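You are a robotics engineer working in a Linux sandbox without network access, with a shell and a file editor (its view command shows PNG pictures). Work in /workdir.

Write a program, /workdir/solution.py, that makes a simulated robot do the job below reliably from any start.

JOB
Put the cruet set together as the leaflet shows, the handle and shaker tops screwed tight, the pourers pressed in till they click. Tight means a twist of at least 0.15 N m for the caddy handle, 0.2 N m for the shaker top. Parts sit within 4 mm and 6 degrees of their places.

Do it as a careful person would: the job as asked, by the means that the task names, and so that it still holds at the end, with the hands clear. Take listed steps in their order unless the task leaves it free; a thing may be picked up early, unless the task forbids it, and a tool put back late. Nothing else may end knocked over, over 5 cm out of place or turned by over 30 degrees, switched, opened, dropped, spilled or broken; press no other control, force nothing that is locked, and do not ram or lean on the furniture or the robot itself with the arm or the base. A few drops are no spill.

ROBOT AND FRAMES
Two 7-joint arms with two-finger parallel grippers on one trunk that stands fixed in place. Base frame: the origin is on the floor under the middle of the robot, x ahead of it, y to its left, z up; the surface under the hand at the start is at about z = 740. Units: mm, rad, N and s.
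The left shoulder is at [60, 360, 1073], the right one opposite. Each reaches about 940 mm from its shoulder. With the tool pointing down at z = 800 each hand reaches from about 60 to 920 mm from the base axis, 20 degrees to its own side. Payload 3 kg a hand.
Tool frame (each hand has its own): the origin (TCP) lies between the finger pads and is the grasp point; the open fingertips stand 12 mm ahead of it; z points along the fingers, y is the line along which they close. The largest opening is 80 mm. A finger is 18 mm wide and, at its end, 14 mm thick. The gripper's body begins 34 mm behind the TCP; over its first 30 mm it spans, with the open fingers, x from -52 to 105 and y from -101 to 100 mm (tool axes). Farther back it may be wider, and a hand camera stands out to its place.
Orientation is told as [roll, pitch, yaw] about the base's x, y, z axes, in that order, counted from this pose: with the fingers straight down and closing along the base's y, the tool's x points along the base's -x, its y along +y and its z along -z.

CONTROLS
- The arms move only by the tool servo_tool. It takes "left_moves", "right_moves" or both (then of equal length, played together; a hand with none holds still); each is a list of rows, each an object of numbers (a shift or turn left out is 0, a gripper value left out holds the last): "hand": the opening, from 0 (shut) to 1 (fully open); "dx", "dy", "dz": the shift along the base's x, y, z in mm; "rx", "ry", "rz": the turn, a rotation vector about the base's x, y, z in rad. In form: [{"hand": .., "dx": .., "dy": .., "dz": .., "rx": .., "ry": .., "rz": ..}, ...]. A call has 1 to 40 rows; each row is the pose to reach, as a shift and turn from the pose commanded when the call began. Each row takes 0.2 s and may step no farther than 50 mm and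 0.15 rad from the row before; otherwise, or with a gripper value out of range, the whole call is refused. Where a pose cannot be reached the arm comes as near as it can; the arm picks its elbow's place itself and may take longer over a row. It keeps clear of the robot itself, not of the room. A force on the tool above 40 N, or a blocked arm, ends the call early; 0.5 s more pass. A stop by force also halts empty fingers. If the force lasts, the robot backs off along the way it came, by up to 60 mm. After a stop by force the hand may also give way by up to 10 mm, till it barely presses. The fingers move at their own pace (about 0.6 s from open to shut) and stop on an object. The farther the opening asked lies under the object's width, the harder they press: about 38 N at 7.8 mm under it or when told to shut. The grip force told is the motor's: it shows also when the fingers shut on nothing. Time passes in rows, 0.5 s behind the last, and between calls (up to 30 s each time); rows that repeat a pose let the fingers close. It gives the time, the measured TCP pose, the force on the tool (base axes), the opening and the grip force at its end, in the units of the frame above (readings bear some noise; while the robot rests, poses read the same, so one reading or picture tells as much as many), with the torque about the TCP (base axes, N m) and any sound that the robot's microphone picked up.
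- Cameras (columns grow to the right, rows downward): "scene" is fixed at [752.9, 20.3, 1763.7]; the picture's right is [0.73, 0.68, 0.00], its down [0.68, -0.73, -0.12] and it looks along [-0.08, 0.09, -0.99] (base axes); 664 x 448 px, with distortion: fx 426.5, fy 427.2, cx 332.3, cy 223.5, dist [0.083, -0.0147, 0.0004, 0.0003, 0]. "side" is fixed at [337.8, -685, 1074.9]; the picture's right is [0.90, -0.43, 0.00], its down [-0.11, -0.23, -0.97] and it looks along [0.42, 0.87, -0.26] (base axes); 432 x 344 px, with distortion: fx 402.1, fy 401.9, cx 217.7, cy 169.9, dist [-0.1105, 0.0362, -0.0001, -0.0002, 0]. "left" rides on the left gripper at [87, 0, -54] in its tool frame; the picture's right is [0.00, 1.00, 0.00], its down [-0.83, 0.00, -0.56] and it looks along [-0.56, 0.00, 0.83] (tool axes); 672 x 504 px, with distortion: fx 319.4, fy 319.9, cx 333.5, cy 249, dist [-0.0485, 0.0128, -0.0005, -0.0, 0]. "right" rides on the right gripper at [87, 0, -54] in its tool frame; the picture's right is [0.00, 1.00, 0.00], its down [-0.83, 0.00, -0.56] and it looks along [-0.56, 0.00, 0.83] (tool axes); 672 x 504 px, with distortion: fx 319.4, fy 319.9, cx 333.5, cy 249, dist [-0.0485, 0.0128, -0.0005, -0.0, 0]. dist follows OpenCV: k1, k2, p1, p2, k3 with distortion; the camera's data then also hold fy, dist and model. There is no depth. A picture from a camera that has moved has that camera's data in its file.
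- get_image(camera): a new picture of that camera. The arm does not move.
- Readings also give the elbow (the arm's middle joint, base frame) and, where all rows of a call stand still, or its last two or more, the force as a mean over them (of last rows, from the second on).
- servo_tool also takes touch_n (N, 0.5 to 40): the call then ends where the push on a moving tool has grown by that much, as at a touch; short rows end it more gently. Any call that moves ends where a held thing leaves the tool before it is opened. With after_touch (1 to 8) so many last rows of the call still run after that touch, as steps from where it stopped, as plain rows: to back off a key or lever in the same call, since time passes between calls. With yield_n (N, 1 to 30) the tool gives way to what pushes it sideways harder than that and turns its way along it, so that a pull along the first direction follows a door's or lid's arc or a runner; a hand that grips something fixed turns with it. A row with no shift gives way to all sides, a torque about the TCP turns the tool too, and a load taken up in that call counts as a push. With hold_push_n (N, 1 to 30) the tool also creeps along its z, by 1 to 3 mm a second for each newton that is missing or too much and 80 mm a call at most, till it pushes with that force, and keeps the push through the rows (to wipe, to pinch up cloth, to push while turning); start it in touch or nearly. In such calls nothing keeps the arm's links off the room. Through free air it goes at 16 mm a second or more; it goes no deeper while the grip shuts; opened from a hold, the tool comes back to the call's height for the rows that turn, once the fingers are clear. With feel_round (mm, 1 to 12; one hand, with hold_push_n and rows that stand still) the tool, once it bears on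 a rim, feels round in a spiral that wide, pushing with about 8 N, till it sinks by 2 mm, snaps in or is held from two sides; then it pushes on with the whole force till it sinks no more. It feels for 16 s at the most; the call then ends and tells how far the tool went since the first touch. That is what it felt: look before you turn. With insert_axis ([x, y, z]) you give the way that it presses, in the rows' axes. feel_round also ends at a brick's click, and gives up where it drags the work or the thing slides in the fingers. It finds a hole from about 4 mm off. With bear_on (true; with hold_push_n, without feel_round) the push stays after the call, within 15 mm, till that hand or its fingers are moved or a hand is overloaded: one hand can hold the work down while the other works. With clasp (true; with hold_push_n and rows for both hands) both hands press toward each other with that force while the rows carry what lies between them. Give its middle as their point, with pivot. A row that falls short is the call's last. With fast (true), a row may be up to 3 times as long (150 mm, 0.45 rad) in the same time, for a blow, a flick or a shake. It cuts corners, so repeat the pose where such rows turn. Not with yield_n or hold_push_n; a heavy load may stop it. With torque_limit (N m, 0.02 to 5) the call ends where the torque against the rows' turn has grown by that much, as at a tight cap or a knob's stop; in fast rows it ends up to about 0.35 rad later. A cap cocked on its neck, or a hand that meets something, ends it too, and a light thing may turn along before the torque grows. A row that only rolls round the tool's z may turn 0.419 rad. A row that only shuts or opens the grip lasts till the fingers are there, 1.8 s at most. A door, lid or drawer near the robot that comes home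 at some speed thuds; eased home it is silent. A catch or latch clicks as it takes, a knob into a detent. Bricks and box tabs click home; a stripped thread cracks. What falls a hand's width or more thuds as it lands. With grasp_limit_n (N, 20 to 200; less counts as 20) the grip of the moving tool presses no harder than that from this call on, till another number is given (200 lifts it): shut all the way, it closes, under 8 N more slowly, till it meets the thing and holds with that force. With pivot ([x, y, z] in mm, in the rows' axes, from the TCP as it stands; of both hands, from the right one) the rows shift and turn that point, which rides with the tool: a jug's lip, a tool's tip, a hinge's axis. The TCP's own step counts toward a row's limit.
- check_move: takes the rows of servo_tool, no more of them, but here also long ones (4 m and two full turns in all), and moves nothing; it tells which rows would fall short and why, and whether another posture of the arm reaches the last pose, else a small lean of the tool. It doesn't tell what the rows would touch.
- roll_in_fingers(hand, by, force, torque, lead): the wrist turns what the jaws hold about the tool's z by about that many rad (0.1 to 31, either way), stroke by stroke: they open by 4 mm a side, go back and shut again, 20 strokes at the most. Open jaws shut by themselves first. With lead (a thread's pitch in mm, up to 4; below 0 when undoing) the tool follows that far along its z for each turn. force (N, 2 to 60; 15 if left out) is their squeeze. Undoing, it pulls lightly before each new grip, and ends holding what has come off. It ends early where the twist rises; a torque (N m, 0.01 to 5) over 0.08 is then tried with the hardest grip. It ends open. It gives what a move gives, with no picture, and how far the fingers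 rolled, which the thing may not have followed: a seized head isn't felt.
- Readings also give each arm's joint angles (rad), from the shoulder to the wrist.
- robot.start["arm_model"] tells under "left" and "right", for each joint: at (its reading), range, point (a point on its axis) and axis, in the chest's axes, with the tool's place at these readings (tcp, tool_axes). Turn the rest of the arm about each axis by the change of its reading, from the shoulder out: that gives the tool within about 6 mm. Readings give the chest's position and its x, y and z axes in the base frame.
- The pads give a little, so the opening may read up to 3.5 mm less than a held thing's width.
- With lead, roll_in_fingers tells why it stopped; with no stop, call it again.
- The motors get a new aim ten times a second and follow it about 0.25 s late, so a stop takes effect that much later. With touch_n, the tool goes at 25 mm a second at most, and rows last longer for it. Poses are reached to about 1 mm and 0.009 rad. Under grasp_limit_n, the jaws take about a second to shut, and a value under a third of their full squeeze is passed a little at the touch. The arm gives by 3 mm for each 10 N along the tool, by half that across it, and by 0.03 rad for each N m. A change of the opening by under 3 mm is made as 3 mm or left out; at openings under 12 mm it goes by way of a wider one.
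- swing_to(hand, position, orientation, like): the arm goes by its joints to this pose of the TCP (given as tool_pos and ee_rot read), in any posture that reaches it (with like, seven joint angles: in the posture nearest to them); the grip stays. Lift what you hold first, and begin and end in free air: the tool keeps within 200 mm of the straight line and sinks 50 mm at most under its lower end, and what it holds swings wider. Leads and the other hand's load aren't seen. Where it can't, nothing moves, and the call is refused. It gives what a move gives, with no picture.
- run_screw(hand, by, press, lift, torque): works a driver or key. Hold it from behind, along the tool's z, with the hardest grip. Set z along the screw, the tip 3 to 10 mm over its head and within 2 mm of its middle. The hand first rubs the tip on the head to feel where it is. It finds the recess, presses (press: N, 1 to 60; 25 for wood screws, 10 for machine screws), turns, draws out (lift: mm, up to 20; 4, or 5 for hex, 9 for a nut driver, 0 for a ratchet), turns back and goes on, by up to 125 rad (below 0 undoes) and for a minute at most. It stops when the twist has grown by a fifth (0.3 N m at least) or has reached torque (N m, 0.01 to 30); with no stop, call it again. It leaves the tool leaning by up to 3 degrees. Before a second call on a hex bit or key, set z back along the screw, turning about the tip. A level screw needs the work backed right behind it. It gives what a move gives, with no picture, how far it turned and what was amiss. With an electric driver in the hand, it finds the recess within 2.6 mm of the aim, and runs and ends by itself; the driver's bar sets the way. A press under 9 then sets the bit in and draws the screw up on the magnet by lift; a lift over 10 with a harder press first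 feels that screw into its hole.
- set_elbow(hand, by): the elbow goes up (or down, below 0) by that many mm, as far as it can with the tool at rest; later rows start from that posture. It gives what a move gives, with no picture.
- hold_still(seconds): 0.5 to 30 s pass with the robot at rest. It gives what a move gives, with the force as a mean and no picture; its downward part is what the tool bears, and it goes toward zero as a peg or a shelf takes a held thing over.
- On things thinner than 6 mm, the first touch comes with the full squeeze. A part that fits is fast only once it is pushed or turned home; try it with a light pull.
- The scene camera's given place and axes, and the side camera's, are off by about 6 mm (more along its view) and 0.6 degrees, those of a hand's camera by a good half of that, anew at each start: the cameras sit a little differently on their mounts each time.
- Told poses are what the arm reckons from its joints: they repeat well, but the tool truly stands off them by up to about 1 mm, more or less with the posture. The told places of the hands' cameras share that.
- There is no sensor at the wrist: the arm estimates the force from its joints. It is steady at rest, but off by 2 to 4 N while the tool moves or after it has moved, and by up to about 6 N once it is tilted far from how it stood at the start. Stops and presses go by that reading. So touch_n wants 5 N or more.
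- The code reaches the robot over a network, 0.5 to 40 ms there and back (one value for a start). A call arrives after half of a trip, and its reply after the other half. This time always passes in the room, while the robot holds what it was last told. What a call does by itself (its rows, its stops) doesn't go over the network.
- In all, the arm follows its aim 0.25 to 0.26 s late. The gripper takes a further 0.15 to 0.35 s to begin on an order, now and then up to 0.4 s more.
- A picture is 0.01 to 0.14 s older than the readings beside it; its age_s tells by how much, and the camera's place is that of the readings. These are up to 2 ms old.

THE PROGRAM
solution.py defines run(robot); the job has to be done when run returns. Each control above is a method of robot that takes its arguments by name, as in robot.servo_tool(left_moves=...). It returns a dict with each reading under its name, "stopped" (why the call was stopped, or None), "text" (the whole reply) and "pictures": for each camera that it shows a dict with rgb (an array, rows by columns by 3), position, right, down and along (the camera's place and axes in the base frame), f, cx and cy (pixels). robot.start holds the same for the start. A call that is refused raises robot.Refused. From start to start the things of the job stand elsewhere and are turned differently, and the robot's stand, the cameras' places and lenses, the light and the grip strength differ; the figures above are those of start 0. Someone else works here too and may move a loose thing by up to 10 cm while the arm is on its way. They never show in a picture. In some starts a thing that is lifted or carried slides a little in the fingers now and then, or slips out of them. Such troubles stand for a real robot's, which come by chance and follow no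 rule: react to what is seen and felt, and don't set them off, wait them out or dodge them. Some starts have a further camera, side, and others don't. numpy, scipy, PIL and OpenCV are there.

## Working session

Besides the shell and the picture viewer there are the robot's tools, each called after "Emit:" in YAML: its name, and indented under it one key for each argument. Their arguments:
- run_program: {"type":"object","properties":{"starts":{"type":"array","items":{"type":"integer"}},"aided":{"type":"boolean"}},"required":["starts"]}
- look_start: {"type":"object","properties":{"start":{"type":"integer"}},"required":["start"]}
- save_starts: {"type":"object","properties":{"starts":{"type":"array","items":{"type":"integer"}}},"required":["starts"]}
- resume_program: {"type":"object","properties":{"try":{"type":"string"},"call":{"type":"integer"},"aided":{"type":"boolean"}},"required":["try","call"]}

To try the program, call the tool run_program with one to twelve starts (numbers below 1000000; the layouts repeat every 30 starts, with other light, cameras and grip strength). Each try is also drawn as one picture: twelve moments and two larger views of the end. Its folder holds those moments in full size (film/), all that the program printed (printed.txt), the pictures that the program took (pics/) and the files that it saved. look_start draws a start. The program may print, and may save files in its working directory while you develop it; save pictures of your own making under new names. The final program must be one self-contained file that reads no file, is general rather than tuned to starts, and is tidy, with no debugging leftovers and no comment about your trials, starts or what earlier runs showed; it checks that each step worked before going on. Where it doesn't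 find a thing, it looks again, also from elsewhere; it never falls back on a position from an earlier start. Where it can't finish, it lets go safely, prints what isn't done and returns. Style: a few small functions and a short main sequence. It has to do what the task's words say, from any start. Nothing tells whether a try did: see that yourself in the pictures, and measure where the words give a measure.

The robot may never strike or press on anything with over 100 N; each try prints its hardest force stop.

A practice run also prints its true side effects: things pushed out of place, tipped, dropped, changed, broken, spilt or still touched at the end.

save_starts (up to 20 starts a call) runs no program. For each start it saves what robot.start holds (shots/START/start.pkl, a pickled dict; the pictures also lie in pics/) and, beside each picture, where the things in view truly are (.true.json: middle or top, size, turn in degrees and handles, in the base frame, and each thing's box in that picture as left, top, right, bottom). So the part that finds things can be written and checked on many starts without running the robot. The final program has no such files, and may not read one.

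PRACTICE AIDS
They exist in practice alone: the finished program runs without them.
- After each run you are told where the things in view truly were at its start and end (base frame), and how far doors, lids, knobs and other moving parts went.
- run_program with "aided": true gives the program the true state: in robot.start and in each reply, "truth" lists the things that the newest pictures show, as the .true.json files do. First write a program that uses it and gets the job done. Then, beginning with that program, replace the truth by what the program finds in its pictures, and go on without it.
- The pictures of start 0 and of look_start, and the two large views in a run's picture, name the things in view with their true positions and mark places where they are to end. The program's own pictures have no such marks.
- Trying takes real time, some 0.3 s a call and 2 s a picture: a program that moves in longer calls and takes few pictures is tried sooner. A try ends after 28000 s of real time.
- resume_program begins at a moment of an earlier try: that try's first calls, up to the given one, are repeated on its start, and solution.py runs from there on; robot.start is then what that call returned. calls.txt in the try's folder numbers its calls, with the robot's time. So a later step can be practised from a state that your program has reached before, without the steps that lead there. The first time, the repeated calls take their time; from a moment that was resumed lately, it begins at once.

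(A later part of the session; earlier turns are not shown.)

```bash
cd /workdir && cat p_job.py
```

```text
# ---------------------------------------------------------------- finding

STILL_THERE = 0.22      # the agreement from which a part counts as being where it is expected
FAR_STATIONS = [(200, 0, 1080), (170, -0.7, 980), (170, 0.7, 980)]
NEAR_STATIONS = [(0, 0, 950), (0, 0, 830), (0, -1.5, 860), (0, 1.5, 860)]


def standing(kind):
    return [spin(yaw) for yaw in np.arange(-kind.period / 2, kind.period / 2, 0.14)] or [spin(0)]


def calibrate(arm, base, stations, radius):
    """Finds the base, and from pictures of it from several sides, how the hand's camera truly sits."""
    for first in range(3):
        views = [arm.look_at(base.place, *stations[first])]
        score, place, turn = search(views, BASE, level(base.place, TABLE), radius, standing(BASE))
        if score < BASE.seen:
            continue
        base.place = place
        views += [arm.look_at(place, *station) for k, station in enumerate(stations) if k != first]
        place, turn, change = refine(views, BASE, place, turn, (10, 10, 0, 0, 0, 0.1), (16, 12, 8, 4, 2, 2, 2),
                                     mount_freedom=(5, 5, 5, 0.01, 0.01, 0.01))
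        scores = [match([View(view.data, arm.mount + change)], BASE, place, turn) for view in views]
        log(" calibrate", arm.name, place, np.array(scores), (arm.mount + change) * [1, 1, 1, 57, 57, 57])  # dev
        if min(scores) > BASE.seen:
            base.place, base.turn, arm.mount = place, turn, arm.mount + change
            return
    raise Trouble("the base is not to be seen")


def postures(part, parts):
    """The heights of the foot and the turns in which the part may be found."""
    kind = part.kind
    if not part.handled or kind is BASE:
        return [(kind.floor, standing(kind))]
    on_plate = [TABLE + 58] if parts[1].seated else []
    lying = [spin(yaw, np.pi / 2) for yaw in np.arange(0, 2 * np.pi, 0.1)]
    return ([(floor, standing(kind)) for floor in {kind.floor, TABLE, TABLE + 5, TABLE + 16, *on_plate}] +
            [(floor + kind.girth, lying) for floor in (TABLE + 2, *on_plate) if kind.waist])


def sighted(views, part, centre, radius, options, others):
    """Searches the pictures for the part in these postures, away from the others; tells whether it was found."""
    taken = [p.middle for p in others if not p.kind.period]
    score, place, turn = max((search(views, part.kind, level(centre, floor), radius, turns, taken)
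                              for floor, turns in options), key=lambda found: found[0])
    log(" sighted", part.name, radius, round(score, 2), place, turn.apply(UP))  # dev
    if score > part.kind.seen:
        part.place, part.turn = place, turn
    return score > part.kind.seen


def locate(arm, wanted, centre, radius, parts):
    """Finds the wanted parts round a centre, looking again from other sides and from farther off if need be.

    The loose parts beside them are checked as well, so that none is taken for another. Clear glass comes last.
    """
    for scope, swing in ((radius, 0), (radius, 0.6), (radius + 100, -0.5), (320, 0)):
        views = [arm.look_at(centre, scope / 2, swing + side, min(850 + 0.8 * scope, 1090)) for side in (-0.4, 0.4)]
        known = [p for p in parts if p.place is not None and not (p in wanted and p.handled)]
        missing = [p for p in wanted if p not in known]
        missing += [p for p in known if not p.seated and span(p.middle - centre) < 120
                    and not sighted(views, p, p.middle, 6, [(p.place[2], [p.turn])], [])]
        for part in sorted(missing, key=lambda p: (p.kind is JAR, p in wanted)):
            area = (centre, scope) if part in wanted else (part.middle, 110)
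            others = [p for p in parts if p.place is not None and p not in missing]
            if sighted(views, part, *area, postures(part, parts), others):
                missing.remove(part)
        wanted = [p for p in wanted if p in missing]
        if not wanted:
            return
    raise Trouble(f"the {wanted[0].name} is not to be seen")


def measure(views, part, freedom, reaches=(8, 4, 2, 2), axes=Rot.identity()):
    """Sharpens the part's place by the pictures; the newest of them must show it there."""
    place, turn, _ = refine(views, part.kind, part.place, part.turn, freedom, reaches, axes)
    score = match(views[-1:], part.kind, place, turn)
    log("   measure", part.name, round(score, 2), place, place - part.place, np.degrees((turn * part.turn.inv()).as_rotvec()))  # dev
    if score < STILL_THERE:
        raise Trouble(f"the {part.name} is not where it was")
    part.place, part.turn = place, turn


def measure_load(arm):
    """Sees how the held part sits in the fingers now, for it may have slid down in them."""
    part, view = arm.load, arm.look()
    places = part.place + np.outer(np.arange(-10, 6, 0.25), UP)
    part.place = places[agreement(view, part.kind, places, part.turn).argmax()]
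    freedom = (0.4, 0.4, 1, 0.01, 0.01, 0.02 * bool(part.kind.period))
    measure([view], part, freedom, (6, 3, 2, 2))
    log("   slid", part.place - places[40])  # dev
    arm.take(part)


def find_caddy(arm, base, plate):
    """Measures the caddy's place and turn, by the plate once that is on; returns the pictures that show it."""
    frames = [(PLATE, 50)] * plate.handled + [(BASE, 0)] * (not plate.fast)
    for height, swings in ((965, (1.4, -0.2)), (1000, (1.0, -0.6)), (1050, (0.6, -0.9))):
        views, found = [arm.look_at(base.place, height - 965, swing * arm.side, height) for swing in swings], []
        for radius in (10, 160):
            found += [search(views, kind, level(base.place, TABLE + rise), radius, [t * base.turn for t in standing(kind)])
                      for kind, rise in frames]
            score, place, turn = max(found, key=lambda f: f[0])
            if score > PLATE.seen:
                break
        log(" caddy", round(score, 2), place, np.degrees(turn.as_rotvec()))  # dev
        if score > 0.3:
            moved = span(place - base.place)
            base.place, base.turn = level(place, TABLE), spin(turn.as_euler("xyz")[2])
            if moved < 25:
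                return views
    raise Trouble("the caddy is not to be seen")


def sits(views, part):
    """Whether the pictures show the part on its seat. Notes its place if they do."""
    kind = part.kind
    freedom = (1.5, 1.5, 2 * (kind.entry < 40), 0, 0, 0.03 * bool(kind.period))
    place, turn, _ = refine(views, kind, part.rest, part.host.turn, freedom, (6, 3, 2, 2))
    score, off = match(views, kind, place, turn), place - part.seat
    part.seated = score > (STILL_THERE if part.seated else kind.seen) and span(off) < 4 and -4 < off[2] < 4 + kind.proud
    part.fast &= part.seated and off[2] < 4
    log("   seat", part.name, round(score, 2), off, np.degrees(turn.as_rotvec()), part.seated, part.fast)  # dev
    if part.seated:
        part.place, part.turn = place, part.host.turn
    return part.seated


def inspect(arm, part, parts):
    """Measures the caddy, and sees whether the part sits on it; if it doesn't, measures the vessel that it goes on."""
    views = find_caddy(arm, *parts[:2])
    for p in parts[1:]:
        if p.seated:
            p.place, p.turn = p.rest, p.host.turn
    if not (part.handled and sits(views, part)) and not part.host.kind.period:
        sits(views, part.host)


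# ---------------------------------------------------------------- handling

def fan(yaw):
    """Yaws all round, the nearest to this one first."""
    return yaw + np.array(sorted(np.arange(-15, 16) * 0.2, key=abs))


def clearest(arm, poses, opening, parts):
    """The first of the poses that leaves the hand room among the parts, or else the one that leaves the most."""
    points = hand_points(opening)
    return max(poses, key=lambda pose: (arm.can_twist_to(pose), min(np.maximum(*gaps(points, pose, parts)).min(), 9)))


def grasp(arm, part, poses, parts):
    """Comes down to the clearest of the poses, following the part by eye on the way, and shuts the fingers on it."""
    kind, views = part.kind, []
    width = 2 * kind.girth - 1 if part.lying else kind.width
    floor = max(part.grip_point[2] - kind.girth, TABLE) if part.lying else min(part.place[2], TABLE + 5)
    poses = [level(pose, pose[2] + max(floor + 2.5 - lowest(pose), 0)) for pose in poses]
    pose = clearest(arm, poses, width + 22, [p for p in parts if p is not part])
    arm.travel(aloft(pose))
    arm.grip(width + 22)
    above = 28 + (kind.girth if part.lying else kind.height - kind.grip)
    for rises in ([max(arm.pose[2] - pose[2], above)], [above], [12, 9, 6, 4, 2, 0]):
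        if arm.move(*(level(pose, pose[2] + rise) for rise in rises), slack=8, touch_n=8):
            pose[2] = max(pose[2], arm.pose[2] - rises[-1]) + 1.5
        views.append(arm.look())
        measure(views, part, leeway(kind, part.turn))
        pose[:2] = part.grip_point[:2]
    if np.linalg.norm((pose - arm.pose)[:3]) > 1:
        arm.move(pose, touch_n=8)
    arm.grip(0)
    log(" grasp", part.name, arm.reply["time"], arm.pose, arm.read("gripper_width"), arm.read("finger_force"))  # dev
    part.handled, part.seated = True, False
    if abs(arm.read("gripper_width") - width) > 3:
        raise Trouble(f"the fingers missed the {part.name}")
    across = turn_of(arm.pose).apply([0, 1, 0])
    part.place = part.place + across * ((arm.pose[:3] - part.grip_point) @ across)
    if not kind.period and not part.lying:
        part.turn = spin(pose[5])
    arm.take(part)


def pick(arm, part, parts, yaws=fan(0)):
    """Takes a part from above: the plate through its two big holes, a lying part round its waist."""
    if part.kind is PLATE:
        poses = [arm.posed(part.grip_point, part.turn * spin(yaw)) for yaw in (np.pi / 4, -3 * np.pi / 4)]
    else:
        yaws = azimuth(part.axis) + np.array([0, np.pi]) if part.lying else yaws
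        poses = [arm.over(part.grip_point, yaw) for yaw in yaws]
    grasp(arm, part, poses, parts)


def carry(arm, places, turn, parts):
    """Carries the held part over these places in short, careful steps, no higher than the things on the way call for."""
    part = arm.load
    points = np.vstack([hand_points(arm.width), arm.hold[0] + arm.hold[1].apply(part.kind.bulk)])
    others = [p for p in parts if p is not part]

    def clearing(pose):
        aside, above = gaps(points, pose, others)
        return pose[2] + max(SKIM - lowest(pose, points), 7 - above[aside < 10].min(initial=np.inf))

    way = [level(pose, 0) for pose in (arm.pose, *(arm.bringing(place, turn) for place in places))]
    way = way[:1] + subdivide(way, 12)
    heights = [clearing(pose) for pose in way]
    log(" carry", part.name, arm.reply["time"], np.round(heights[::2]).astype(int), way[-1])  # dev
    for k in range(0, len(way), 2):
        height = max(heights[k:k + 3])
        if not -15 < height - arm.pose[2] < 2:
            arm.move(level(arm.pose, height))
        height = max(height, arm.pose[2])
        if arm.move(*(level(pose, height) for pose in way[k + 1:k + 3]), touch_n=10):
            raise Trouble(f"the {part.name} met something on the way")


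def set_down(arm, place, turn, entry=0.0):
    """Lines the held part up just over the rim of its place and lowers it till it rests there."""
    part, play = arm.load, 2.5 + entry / 10
    for attempt in range(9):
        start = place + 0.55 * np.sqrt(attempt) * heading(2.4 * attempt) + (entry + 3) * UP
        arm.move(level(arm.pose, max(arm.pose[2], arm.bringing(start, turn)[2])))
        measure_load(arm)
        for share in (1, 1 / 2, 1 / 3):
            arm.move(arm.pose + share * (arm.bringing(start, turn) - arm.pose), touch_n=8)
        touched = arm.sink(entry + 7 + play, 8)
        log(" set_down", part.name, arm.reply["time"], touched, part.place - place)  # dev
        if touched and abs(part.place[2] - place[2]) < play:
            return
    raise Trouble(f"the {part.name} does not go into its place")


def let_go(arm):
    """Opens the fingers a little, and takes the hand straight up."""
    arm.grip(arm.read("gripper_width") + 16)
    arm.move(aloft(arm.pose))


def put_down(arm):
    """Lowers the held part till it touches, and lets go of it."""
    arm.load = None
    arm.sink(lowest(arm.pose) - TABLE, 6)
    let_go(arm)


def put_aside(arm, turn, parts):
    """Puts the held part down on the arm's spare spot."""
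    carry(arm, [arm.spare - turn.apply(arm.load.kind.height / 2 * UP)], turn, parts)
    put_down(arm)


def stand_up(arm, part, parts):
    """Lays a fallen part where there is room, and takes it there at a slant so that the hand can turn it upright.

    A tall part is then stood on the table and taken from above; a short one stays in the slanted hand.
    """
    yaw = azimuth(arm.spare - arm.shoulder) + arm.side * np.pi / 2
    pick(arm, part, parts)
    put_aside(arm, spin(yaw - azimuth(part.axis)) * part.turn, parts)
    locate(arm, [part], arm.spare, 70, parts)
    if part.lying:
        grasp(arm, part, [arm.posed(part.grip_point + 5 * UP, spin(azimuth(part.axis), 0.7))], parts)
        if part.kind.waist > 55:
            put_aside(arm, spin(yaw), parts)
            locate(arm, [part], arm.spare, 70, parts)
    if not arm.load and part.lying:
        raise Trouble(f"the {part.name} does not stand")


def recover(arm, parts):
    """Puts aside what the hand still holds, or else down where it is, and frees the hand."""
    for way_out in (lambda: put_aside(arm, arm.load.turn, parts), lambda: put_down(arm), lambda: let_go(arm)):
        with suppress(Trouble, arm.robot.Refused):
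            return way_out() if arm.load else let_go(arm)


# ---------------------------------------------------------------- fastening

def regrip(arm, part, yaw):
    """Opens the fingers round a seated part, turns the hand to the yaw and takes the part anew."""
    height = part.seat[2] + part.kind.grip + 1.5
    arm.grip(part.kind.width + 12)
    arm.move(arm.over(level(part.place, height), yaw))
    measure([arm.look()], part, (1, 1, 2, 0, 0, 0))
    pose = arm.over(level(part.place, height), yaw)
    if span(pose - arm.pose) > 0.7 or abs(pose[2] - arm.pose[2]) > 2:
        arm.move(pose)
    arm.grip(0)
    if abs(arm.read("gripper_width") - part.kind.width) > 3:
        raise Trouble(f"the fingers missed the {part.name}")


def stroke(arm, part, arc, push, torque):
    """Pushes on the held part and turns it clockwise; returns the angle turned and whether the torque stopped it."""
    before = arm.pose[5]
    if push > 15:
        arm.servo([{"dz": -0.08 * push * k} for k in (1, 2, 3)])
    rows = [{"rz": -float(angle)} for angle in [0] * 4 + list(np.linspace(0, arc, int(arc / 0.14) + 2)[1:])]
    stopped = arm.servo(rows, hold_push_n=push, torque_limit=torque)
    log("   stroke", arm.reply["time"], push, round(before - arm.pose[5], 2), torque, arm.pose, arm.read("ft_force"), arm.read("moment"))  # dev
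    angle, pressed = before - arm.pose[5], arm.read("ft_force")[2]
    if pressed > 4:
        arm.servo([{"dz": 0.35 * float(pressed)}])
    part.place = level(arm.pose[:3], part.place[2])
    return angle, "torque" in (stopped or "")


def screw(arm, part, yaw, arc, thread, firm):
    """Runs the held part down its thread, then tightens it under a firm push till the torque has stopped it twice.

    A stop eases the twist again, so the last strokes go on till the fingers or the jar slip.
    """
    arm.load, stops, pulled_up = None, 0, 0.0
    for _ in range(32):
        if part.wound < thread:
            angle, stopped = stroke(arm, part, min(arc, thread - part.wound + 0.2), 9, 0.35)
            part.wound += max(angle, 0.4 * stopped)
        else:
            angle, stopped = stroke(arm, part, 0.5, firm, 0.3 if stops < 2 else 0.9)
            pulled_up += angle * (stops >= 2)
            stops += stopped
        if pulled_up > 0.85:
            return
        regrip(arm, part, yaw)
    raise Trouble(f"the {part.name} does not come tight")


def press(arm, part):
    """Presses the held part home till it clicks; if the fingers slide, their tips press on its shoulder."""
    arm.load = None
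    for force, on_shoulder in ((22, False), (30, False), (30, True), (39, True)):
        if "snap" in arm.reply["text"]:
            return
        if on_shoulder:
            arm.grip(part.kind.width + 12)
            arm.move(level(arm.pose, part.seat[2] + 42))
            arm.grip(12)
        arm.sink(force * 0.5 + 6, force, step=0.8)
    if "snap" not in arm.reply["text"]:
        raise Trouble(f"the {part.name} does not click")


# ---------------------------------------------------------------- the job

def list_parts():
    """The parts in the leaflet's order."""
    base = Part("base", BASE)
    plate = Part("gallery plate", PLATE, base, (0, 0, 50))
    handle = Part("handle", HANDLE, plate, (0, 0, 8))
    jars = [Part(f"{name} jar", JAR, plate, (39 * s, 39 * s, -34)) for name, s in (("first", 1), ("second", -1))]
    tops = [Part(f"top of the {jar.name}", TOP, jar, (0, 0, 79)) for jar in jars]
    bottles = [Part("oil bottle", OIL, plate, (-39, 39, -34)), Part("vinegar bottle", VINEGAR, plate, (39, -39, -34))]
    pourers = [Part(f"pourer of the {bottle.name}", POURER, bottle, (0, 0, 108)) for bottle in bottles]
    return [base, plate, handle, *jars, *tops, *bottles, *pourers]


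def survey(left, right, parts):
    """Finds every part; returns the free spot in front of the lane between the trays."""
    base, plate, handle = parts[:3]
    jars, tops, bottles, pourers = (parts[k:k + 2] for k in (3, 5, 7, 9))
    base.place = np.array([670.0, 50.0, TABLE])
    for arm, other in ((right, left), (left, right)):
        other.park()
        calibrate(arm, base, FAR_STATIONS, 300)
    locate(left, [plate, handle], np.array([700.0, 300.0, TABLE]), 300, parts)
    locate(left, pourers, plate.place + (60, 0, 0), 130, parts)
    left.park()
    locate(right, tops + bottles, np.array([700.0, -220.0, TABLE]), 300, parts)
    locate(right, jars, np.mean([p.place for p in tops + bottles], axis=0), 130, parts)
    for pair in (jars, tops, pourers):
        pair[0].place, pair[1].place = sorted((p.place for p in pair), key=lambda place: abs(place[1] - base.place[1]))
    spot = np.array([min(p.place[0] for p in tops) - 180, (tops[0].place[1] + plate.place[1] - 25) / 2, TABLE])
    for arm in (left, right):
        arm.spare = spot + (-10, 230 * arm.side, 0)
    return spot


def facing(arm, place):
    """The caddy's yaw at which this arm's wrist has the range to turn both shaker tops."""
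    return azimuth(place - arm.shoulder) - 1.55


def place_base(left, right, parts, spot):
    """Sets the base down on the free spot with a corner to the front, and calibrates both cameras on it."""
    base, yaw = parts[0], facing(right, spot) + 0.1
    arm, other = sorted((left, right), key=lambda a: span(base.place - a.shoulder))
    other.park()
    locate(arm, [base], base.place, 130, parts)
    if span(base.place - spot) > 15:
        pick(arm, base, parts)
        turn = spin(wrap(yaw - base.turn.as_rotvec()[2], np.pi / 2)) * base.turn
        carry(arm, [spot + 40 * heading(0), spot], turn, parts)
        set_down(arm, spot, turn)
        let_go(arm)
    calibrate(arm, base, NEAR_STATIONS, 130)
    arm.park()
    calibrate(other, base, NEAR_STATIONS, 130)
    base.turn = spin(yaw + wrap(base.turn.as_rotvec()[2] - yaw, np.pi / 2))
    base.seated = base.fast = True


def turn_caddy(arm, swing, parts):
    """Lifts the caddy by its handle, turns it and sets it down again."""
    base, handle = parts[0], parts[2]
    pick(arm, handle, parts, fan(1.4 - swing / 2))
    arm.load, handle.seated = None, True
    arm.move(arm.pose + (0, 0, 10, 0, 0, 0), arm.pose + (0, 0, 10, 0, 0, swing))
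    arm.sink(16, 6)
    let_go(arm)
    base.turn = spin(swing) * base.turn


def working_yaws(arm, part, centre):
    """The yaws in which the hand may hold a part on its seat; for a part that is turned, where each stroke begins."""
    if part.kind is HANDLE:
        return [azimuth(part.seat - arm.shoulder) + 1.4]
    return [azimuth(part.seat - centre) + 0.55] if part.kind in (JAR, TOP) else fan(0)


def bring(arm, part, parts):
    """Fetches the part and sets it on its seat, coming round the caddy from the side; the hand still holds it."""
    base, kind = parts[0], part.kind
    locate(arm, [part], part.middle, 130, parts)
    if part.lying:
        stand_up(arm, part, parts)
    if not arm.load:
        pick(arm, part, parts)
    rest, part.wound = part.rest, 0.0
    if kind is PLATE:
        own = part.turn.as_euler("xyz")[2]
        yaws = own + wrap(base.turn.as_rotvec()[2] - own, np.pi) + np.array([0, np.pi])
    else:
        yaws = fan(azimuth(rest - arm.shoulder)) if part.lying else working_yaws(arm, part, base.place)
    poses = [arm.bringing(rest, spin(yaw)) for yaw in yaws]
    turn = turn_of(clearest(arm, poses, kind.width + 16, [p for p in parts if p not in (part, part.host)])) * arm.hold[1]
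    side = azimuth(part.place - base.place)
    if span(rest - base.place) > 20:
        outward = azimuth(rest - base.place)
        side = outward + np.clip(wrap(side - outward), -1, 1)
    carry(arm, [base.place + (200 if kind is PLATE else 130) * heading(side), rest], turn, parts)
    set_down(arm, rest, turn, kind.entry)
    part.seated = True


def fit(left, right, part, parts):
    """Brings the part to its seat if it is not there, fastens it, and sees that it sits."""
    base, kind = parts[0], part.kind
    arm, other = (left, right) if kind in (PLATE, HANDLE, POURER) else (right, left)
    other.park()
    log("=====", part.name, arm.reply["time"])  # dev
    inspect(arm, part, parts)
    swing = wrap(facing(right, base.place) - base.turn.as_rotvec()[2])
    if kind in (JAR, TOP) and abs(swing) > 0.45:
        turn_caddy(arm, swing, parts)
        inspect(arm, part, parts)
    if not part.host.fast:
        raise Trouble(f"the {part.host.name} has left its place")
    if not part.seated:
        bring(arm, part, parts)
    yaws = working_yaws(arm, part, base.place)
    if kind.proud and (not arm.load or abs(arm.pose[4]) > 0.6):
        let_go(arm)
        pick(arm, part, parts, yaws)
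    if kind is HANDLE:
        screw(arm, part, yaws[0], arc=3.0, thread=6.1 * 2 * np.pi, firm=12)
    elif kind is TOP:
        screw(arm, part, yaws[0], arc=1.1, thread=1.5 * 2 * np.pi, firm=22)
    elif kind is POURER:
        press(arm, part)
    let_go(arm)
    part.seated = part.fast = True
    inspect(arm, part, parts)
    if not part.fast:
        raise Trouble(f"the {part.name} does not sit in its place")


def run(robot):
    left, right = Arm(robot, "left"), Arm(robot, "right")
    parts, spot, troubles = list_parts(), None, 0
    while troubles < 12 and not all(part.fast for part in parts):
        part = next(part for part in parts if not part.fast)
        try:
            if spot is None:
                spot = survey(left, right, parts)
            elif part.kind is BASE:
                place_base(left, right, parts, spot)
            else:
                fit(left, right, part, parts)
        except (Trouble, robot.Refused) as trouble:
            print("Trouble:", trouble)
            log("TROUBLE", trouble)  # dev
            troubles, part.handled, part.fast = troubles + 1, True, False
            for arm in (left, right):
                recover(arm, parts)
    for arm in (left, right):
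        with suppress(Trouble, robot.Refused):
            arm.park()
    undone = [part.name for part in parts if not part.fast]
    print("Not done: " + ", ".join(undone) if undone else "The cruet set is assembled.")
```

```bash
cd /workdir && cat mock.py && cat hooks.py && cat mkdrops.py && cat rl.py && ls runs | tail -20
```

```text
"""kinematic mock: catches python/logic errors and hand collisions"""
import sys,json,pickle,numpy as np
import solution as S
from solution import *
from data import things,KINDS as _K
import glob
s=int(sys.argv[1]);DROPS=dict(a.split('=') for a in sys.argv[2:])
T={}
for f in glob.glob(f'shots/{s}/pics/000_*.true.json'):
    t=json.load(open(f));t=t if isinstance(t,list) else t['things']
    for x in t: T[(x['name'],tuple(np.round(np.array(x['centre'])/20)))]=x
NK={v:k for k,v in S._NAMES.items()}
class O: pass
W=[]
for x in T.values():
    if x['name'] in NK:
        o=O();o.kind=NK[x['name']];o.place=np.array(x['centre'],float)-[0,0,S._H[o.kind]/2];o.place[2]=o.kind.floor;o.turn=spin(np.radians(x['yaw'])*bool(o.kind.period));o.name=x['name'];o.on=False;W.append(o)
assert len(W)==11,len(W)
rng=np.random.default_rng(s)
def mid(o): return o.place+o.turn.apply(UP)*o.kind.height/2
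def near(kind,place,turn):
    c=[o for o in W if o.kind is kind and o.turn.apply(UP)@turn.apply(UP)>.95]
    return min(c,key=lambda o:np.linalg.norm(o.place-place)) if c else None
def eq(o,turn):
    if o.kind.period: return spin(turn.as_euler('xyz')[2]+wrap(o.turn.as_euler('xyz')[2]-turn.as_euler('xyz')[2],o.kind.period))
    a,b=turn.apply(UP),o.turn.apply(UP);return Rot.from_rotvec(np.cross(a,b))*turn
def refine(views,kind,place,turn,*a,**k):
    o=near(kind,place,turn)
    if o is None or np.linalg.norm(o.place-place)>8: return place,turn,np.zeros(6)
    return o.place.copy(),eq(o,turn),np.zeros(6)
def match(views,kind,place,turn):
    o=near(kind,place,turn);return .8 if o and np.linalg.norm(o.place-place)<1 else .05
def agreement(view,kind,places,turn): return -np.linalg.norm(places-near(kind,places.mean(0),turn).place,axis=1)
def search(views,kind,centre,radius,turns,taken=(),step=3):
    for o in W:
        if o.kind is kind and span(mid(o)-centre)<radius+3 and abs(o.place[2]-centre[2])<4 and all(span(mid(o)-t)>22 for t in taken):
            if kind.period: t=min(turns,key=lambda t:abs(wrap(t.as_euler('xyz')[2]-o.turn.as_euler('xyz')[2],kind.period)))
            else: t=max(turns,key=lambda t:t.apply(UP)@o.turn.apply(UP))
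            if t.apply(UP)@o.turn.apply(UP)>.95: return .8,o.place.copy(),eq(o,t)
    return .1,centre,turns[0]
class View:
    def __init__(s,data,mount=None): s.data=data
for f in (refine,match,agreement,search,View): setattr(S,f.__name__,f)
S.note=lambda *a:0
def support(o):
    if o.turn.apply(UP)[2]<.7: return 740+o.kind.girth
    z=740
    for h in W:
        if h is o: continue
        d=span(h.place-o.place)
        if h.kind is BASE and d<3 and o.kind is PLATE: z=790
        if h.kind is BASE and d<3 and o.kind is HANDLE: z=804
        if h.kind is BASE and abs(d-55)<3 and o.kind.entry>40: z=756
        if d<3 and o.kind is TOP and h.kind is JAR: z=839
        if d<3 and o.kind is POURER and h.kind in(OIL,VINEGAR): z=865.4
    return z
class Robot:
    class Refused(Exception): pass
    def __init__(r):
        st=pickle.load(open(f'shots/{s}/start.pkl','rb'));r.t=0;r.calls=0;r.hit=set()
        r.h={n:dict(p=np.array(st[n+'_tool_pos'],float),R=Rot.identity(),w=80.,o=None,n=0,wound=0) for n in('left','right')};r.start=r.reply()
    def reply(r,stopped=None,text=''):
        d=dict(time=round(r.t,1),stopped=stopped,text=text)
        for n,h in r.h.items(): d.update({n+'_tool_pos':h['p'].copy(),n+'_ee_rot':h['R'].as_euler('xyz'),n+'_ft_force':np.zeros(3),n+'_moment':np.zeros(3),n+'_gripper_width':h['w'],n+'_finger_force':0})
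        return d
    def get_image(r,camera): d=r.reply();d['pictures']={camera:dict(down=UP,along=UP)};return d
    def check(r,n):
        h=r.h[n];P=h['p']+h['R'].apply(hand_points(h['w']))
        if P[:,2].min()<740: r.hit.add((n,'table',round(r.t)))
        for o in W:
            if span(mid(o)-h['p'])<220 and o is not h['o'] and o.kind.profile is not None:
                q=o.turn.inv().apply(P-o.place);g=np.interp(q[:,2],o.kind.profile[:,1],o.kind.profile[:,0],-9,-9)
                if (span(q.T)<g-1.5).any(): r.hit.add((n,o.name,round(r.t)))
        sd=1 if n=='left' else -1;a=sd*(h['R'].as_euler('xyz')[2]-azimuth(h['p']-[60,360*sd,0]));a=wrap(a+.8)-.8
        if not -3.6<a<2.05: r.hit.add((n,'wrist',round(r.t)))
    def servo_tool(r,left_moves=None,right_moves=None,touch_n=None,hold_push_n=None,torque_limit=None):
        n='left' if left_moves else 'right';rows=left_moves or right_moves;h=r.h[n];p0,R0=h['p'].copy(),h['R'];r.calls+=1
        assert 1<=len(rows)<=40,len(rows)
        for row in rows:
            p=p0+[row.get(k,0) for k in('dx','dy','dz')];R=Rot.from_rotvec([row.get(k,0) for k in('rx','ry','rz')])*R0
            assert np.linalg.norm(p-h['p'])<=50 and (R*h['R'].inv()).magnitude()<=.15,(row,np.linalg.norm(p-h['p']),(R*h['R'].inv()).magnitude())
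            r.t+=max(.2,np.linalg.norm(p-h['p'])/25*bool(touch_n));dz=p[2]-h['p'][2];h['p'],h['R']=p,R;o=h['o']
            if 'hand' in row:
                assert 0<=row['hand']<=1;h['w'],h['o']=80*row['hand'],None;r.t+=1
                if not row['hand']:
                    for o in W:
                        ly=o.turn.apply(UP)[2]<.7;g=o.place+o.turn.apply(UP)*(o.kind.waist if ly else o.kind.grip)
                        if np.linalg.norm(g-p)<10: h.update(w=2*o.kind.girth-1 if ly else o.kind.width,o=o,hold=(R.inv().apply(o.place-p),R.inv()*o.turn),n=0)
            elif o:
                o.place,o.turn=p+R.apply(h['hold'][0]),R*h['hold'][1]
                z=support(o)
                if dz<0 and o.place[2]<z:
                    h['p'][2]+=z-o.place[2];o.place[2]=z;r.t+=.5
                    return r.reply('touch' if touch_n else None,'heard: snap' if touch_n and touch_n>20 else '')
                if touch_n==10: h['n']+=1
                if h['n']==9 and o.name in DROPS:
                    how=DROPS.pop(o.name);print('DROP',o.name,how)
                    if how=='catch': h['w']-=7;h['hold']=(h['hold'][0]-[0,0,10],h['hold'][1]);return r.reply()
                    h['o'],h['w']=None,0
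                    o.turn=spin(rng.uniform(-3,3),np.pi/2) if how=='lie' else spin(o.turn.as_euler('xyz')[2]);o.place[2]=support(o);return r.reply('left the tool')
            r.check(n)
        r.t+=.5
        if hold_push_n and h['o']: h['o'].place[2]=798 if h['o'].kind is HANDLE else 835;h['hold']=(h['R'].inv().apply(h['o'].place-h['p']),h['hold'][1])
        return r.reply('torque' if torque_limit==.3 else None)
rb=Robot();S.run(rb)
print('time',rb.t,'calls',rb.calls,'hits',sorted(rb.hit,key=lambda h:h[2])[:12])
b=[o for o in W if o.kind is BASE][0]
print([(o.name[:6],*np.round(o.place-b.place).astype(int).tolist()) for o in W])


# dev hooks
import pickle
_NAMES = {BASE: 'caddy base', PLATE: 'gallery plate', HANDLE: 'caddy handle', JAR: 'shaker jar', TOP: 'shaker top', OIL: 'oil bottle', VINEGAR: 'vinegar bottle', POURER: 'pourer'}
_H = {BASE: 68, PLATE: 8, HANDLE: 118, JAR: 90, TOP: 18, OIL: 122, VINEGAR: 122, POURER: 56}
_LOG, _truth, _parts = [], [], []
def note(self, r):
    global _truth
    _truth = r.get('truth') or []
    _LOG.append(dict(arm=self.name, mount=self.mount.copy(), truth=_truth, time=self.reply['time'], pose=self.pose,
                     load=self.load and self.load.name,
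                     parts=[(p.name, None if p.place is None else p.place.copy(), p.turn.as_rotvec(), p.seated, p.fast) for p in _parts]))
    pickle.dump(_LOG, open('log.pkl', 'wb'))
    log('   pic', len(_LOG), self.name, self.reply['time'])
def _err(part):
    c = [t for t in _truth if t['name'] == _NAMES[part.kind]]
    if not c or part.place is None: return 'no truth'
    mid = part.place + part.axis * _H[part.kind] / 2
    t = min(c, key=lambda t: np.linalg.norm(np.array(t['centre']) - mid))
    return f"err {mid - t['centre']} true {t['centre']} yaw {t.get('yaw')} tilt {t.get('tilt')}"
def _wrap(f, show):
    def g(*a, **k):
        try: return f(*a, **k)
        finally:
            for p in show(*a) if _truth else (): log('     T', p.name, _err(p))
    return g
measure = _wrap(measure, lambda views, part, *a: [part])
inspect = _wrap(inspect, lambda arm, part, parts: [part.host, part])
locate = _wrap(locate, lambda arm, wanted, *a: wanted)
_list = list_parts
def list_parts():
    _parts[:] = _list()
    return _parts
import pickle,sys
PLAN=eval(sys.argv[1])
D={}
for s,p in PLAN.items():
    st=pickle.load(open(f'shots/{s}/start.pkl','rb'));D[tuple(int(round(v)) for v in st['left_tool_pos'])]=p
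open('drops.py','w').write('''
_PLAN = %r
_play, _count, _plan, _run, _press, _facing, _place = Arm.play, {}, {}, run, press, facing, place_base
def run(robot):
    key = min(_PLAN, key=lambda k: np.abs(np.array(k) - robot.start['left_tool_pos']).max())
    if np.abs(np.array(key) - robot.start['left_tool_pos']).max() < 1.5: _plan.update(_PLAN[key])
    _run(robot)
def place_base(*a):
    global facing
    facing = lambda *a: _facing(*a) + _plan.get('spin', 0)
    try: _place(*a)
    finally: facing = _facing
def press(arm, part):
    sink, n = arm.sink, [0]
    def weak(*a, **k):
        n[0] += 1
        return sink(*a, **k) if n[0] > 2 else False
    if _plan.get('shoulder'): arm.sink = weak
    try: _press(arm, part)
    finally: arm.sink = sink
def _dropping(self, poses, **o):
    if o.get('touch_n') == 10 and self.load and self.load.name in _plan:
        n = _count[self.load.name] = _count.get(self.load.name, 0) + 1
        at, tilt = _plan[self.load.name]
        if n == at or at < 0 and span(self.load.place - self.load.rest) < -at:
            del _plan[self.load.name]
            go = lambda rows: self.robot.servo_tool(**{self.name + '_moves': rows})
            ax = turn_of(self.pose).apply([0, 1, 0]) * tilt
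            rows = lambda a: [dict(rx=float(a[0] * k / 5), ry=float(a[1] * k / 5)) for k in range(1, 6)]
            log('DROP', self.load.name, self.pose)
            if tilt: go(rows(ax))
            go([{'hand': min(1.0, float(self.width + 16) / 80)}]); go([{'dz': 25.}, {'dz': 50.}])
            if tilt: go(rows(-ax))
            go([{'hand': 0}])
            return self.servo([{}])
    return _play(self, poses, **o)
Arm.play = _dropping
''' % D)
import pickle,glob,re,numpy as np
from tools import load,hcat,vcat
from data import *
def runlog(run,s):
    d=f'runs/{run}_start{s}/';L=pickle.load(open(d+'log.pkl','rb'))
    fs=[f for f in sorted(glob.glob(d+'pics/*.png'),key=lambda f:int(f.split('/')[-1].split('_')[0])) if '/000_' not in f]
    assert len(fs)==len(L),(len(fs),len(L))
    for e,f in zip(L,fs): e['file']=f
    import os
    txt=open(d+('log.txt' if os.path.exists(d+'log.txt') else 'printed.txt')).read().split('\n');k=None
    for l in txt:
        m=re.match(r'\s+pic (\d+)',l)
        if m: k=int(m.group(1))-1;L[k]['after']=[]
        elif k is not None: L[k]['after'].append(l)
    return L
def view(e,mount=None):
    d=load(e['file']);d['position']=e.get('tcp',e['pose'][:3])-42*d['down']-93.5*d['along']
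    return View(d,e['mount'] if mount is None else mount)
023_start12
023_start16
023_start17
023_start18
023_start19
023_start20
023_start21
023_start22
023_start23
023_start24
023_start25
023_start9
024_start18
024_start24
024_start27
024_start28
025_start18
025_start24
025_start27
025_start28
```

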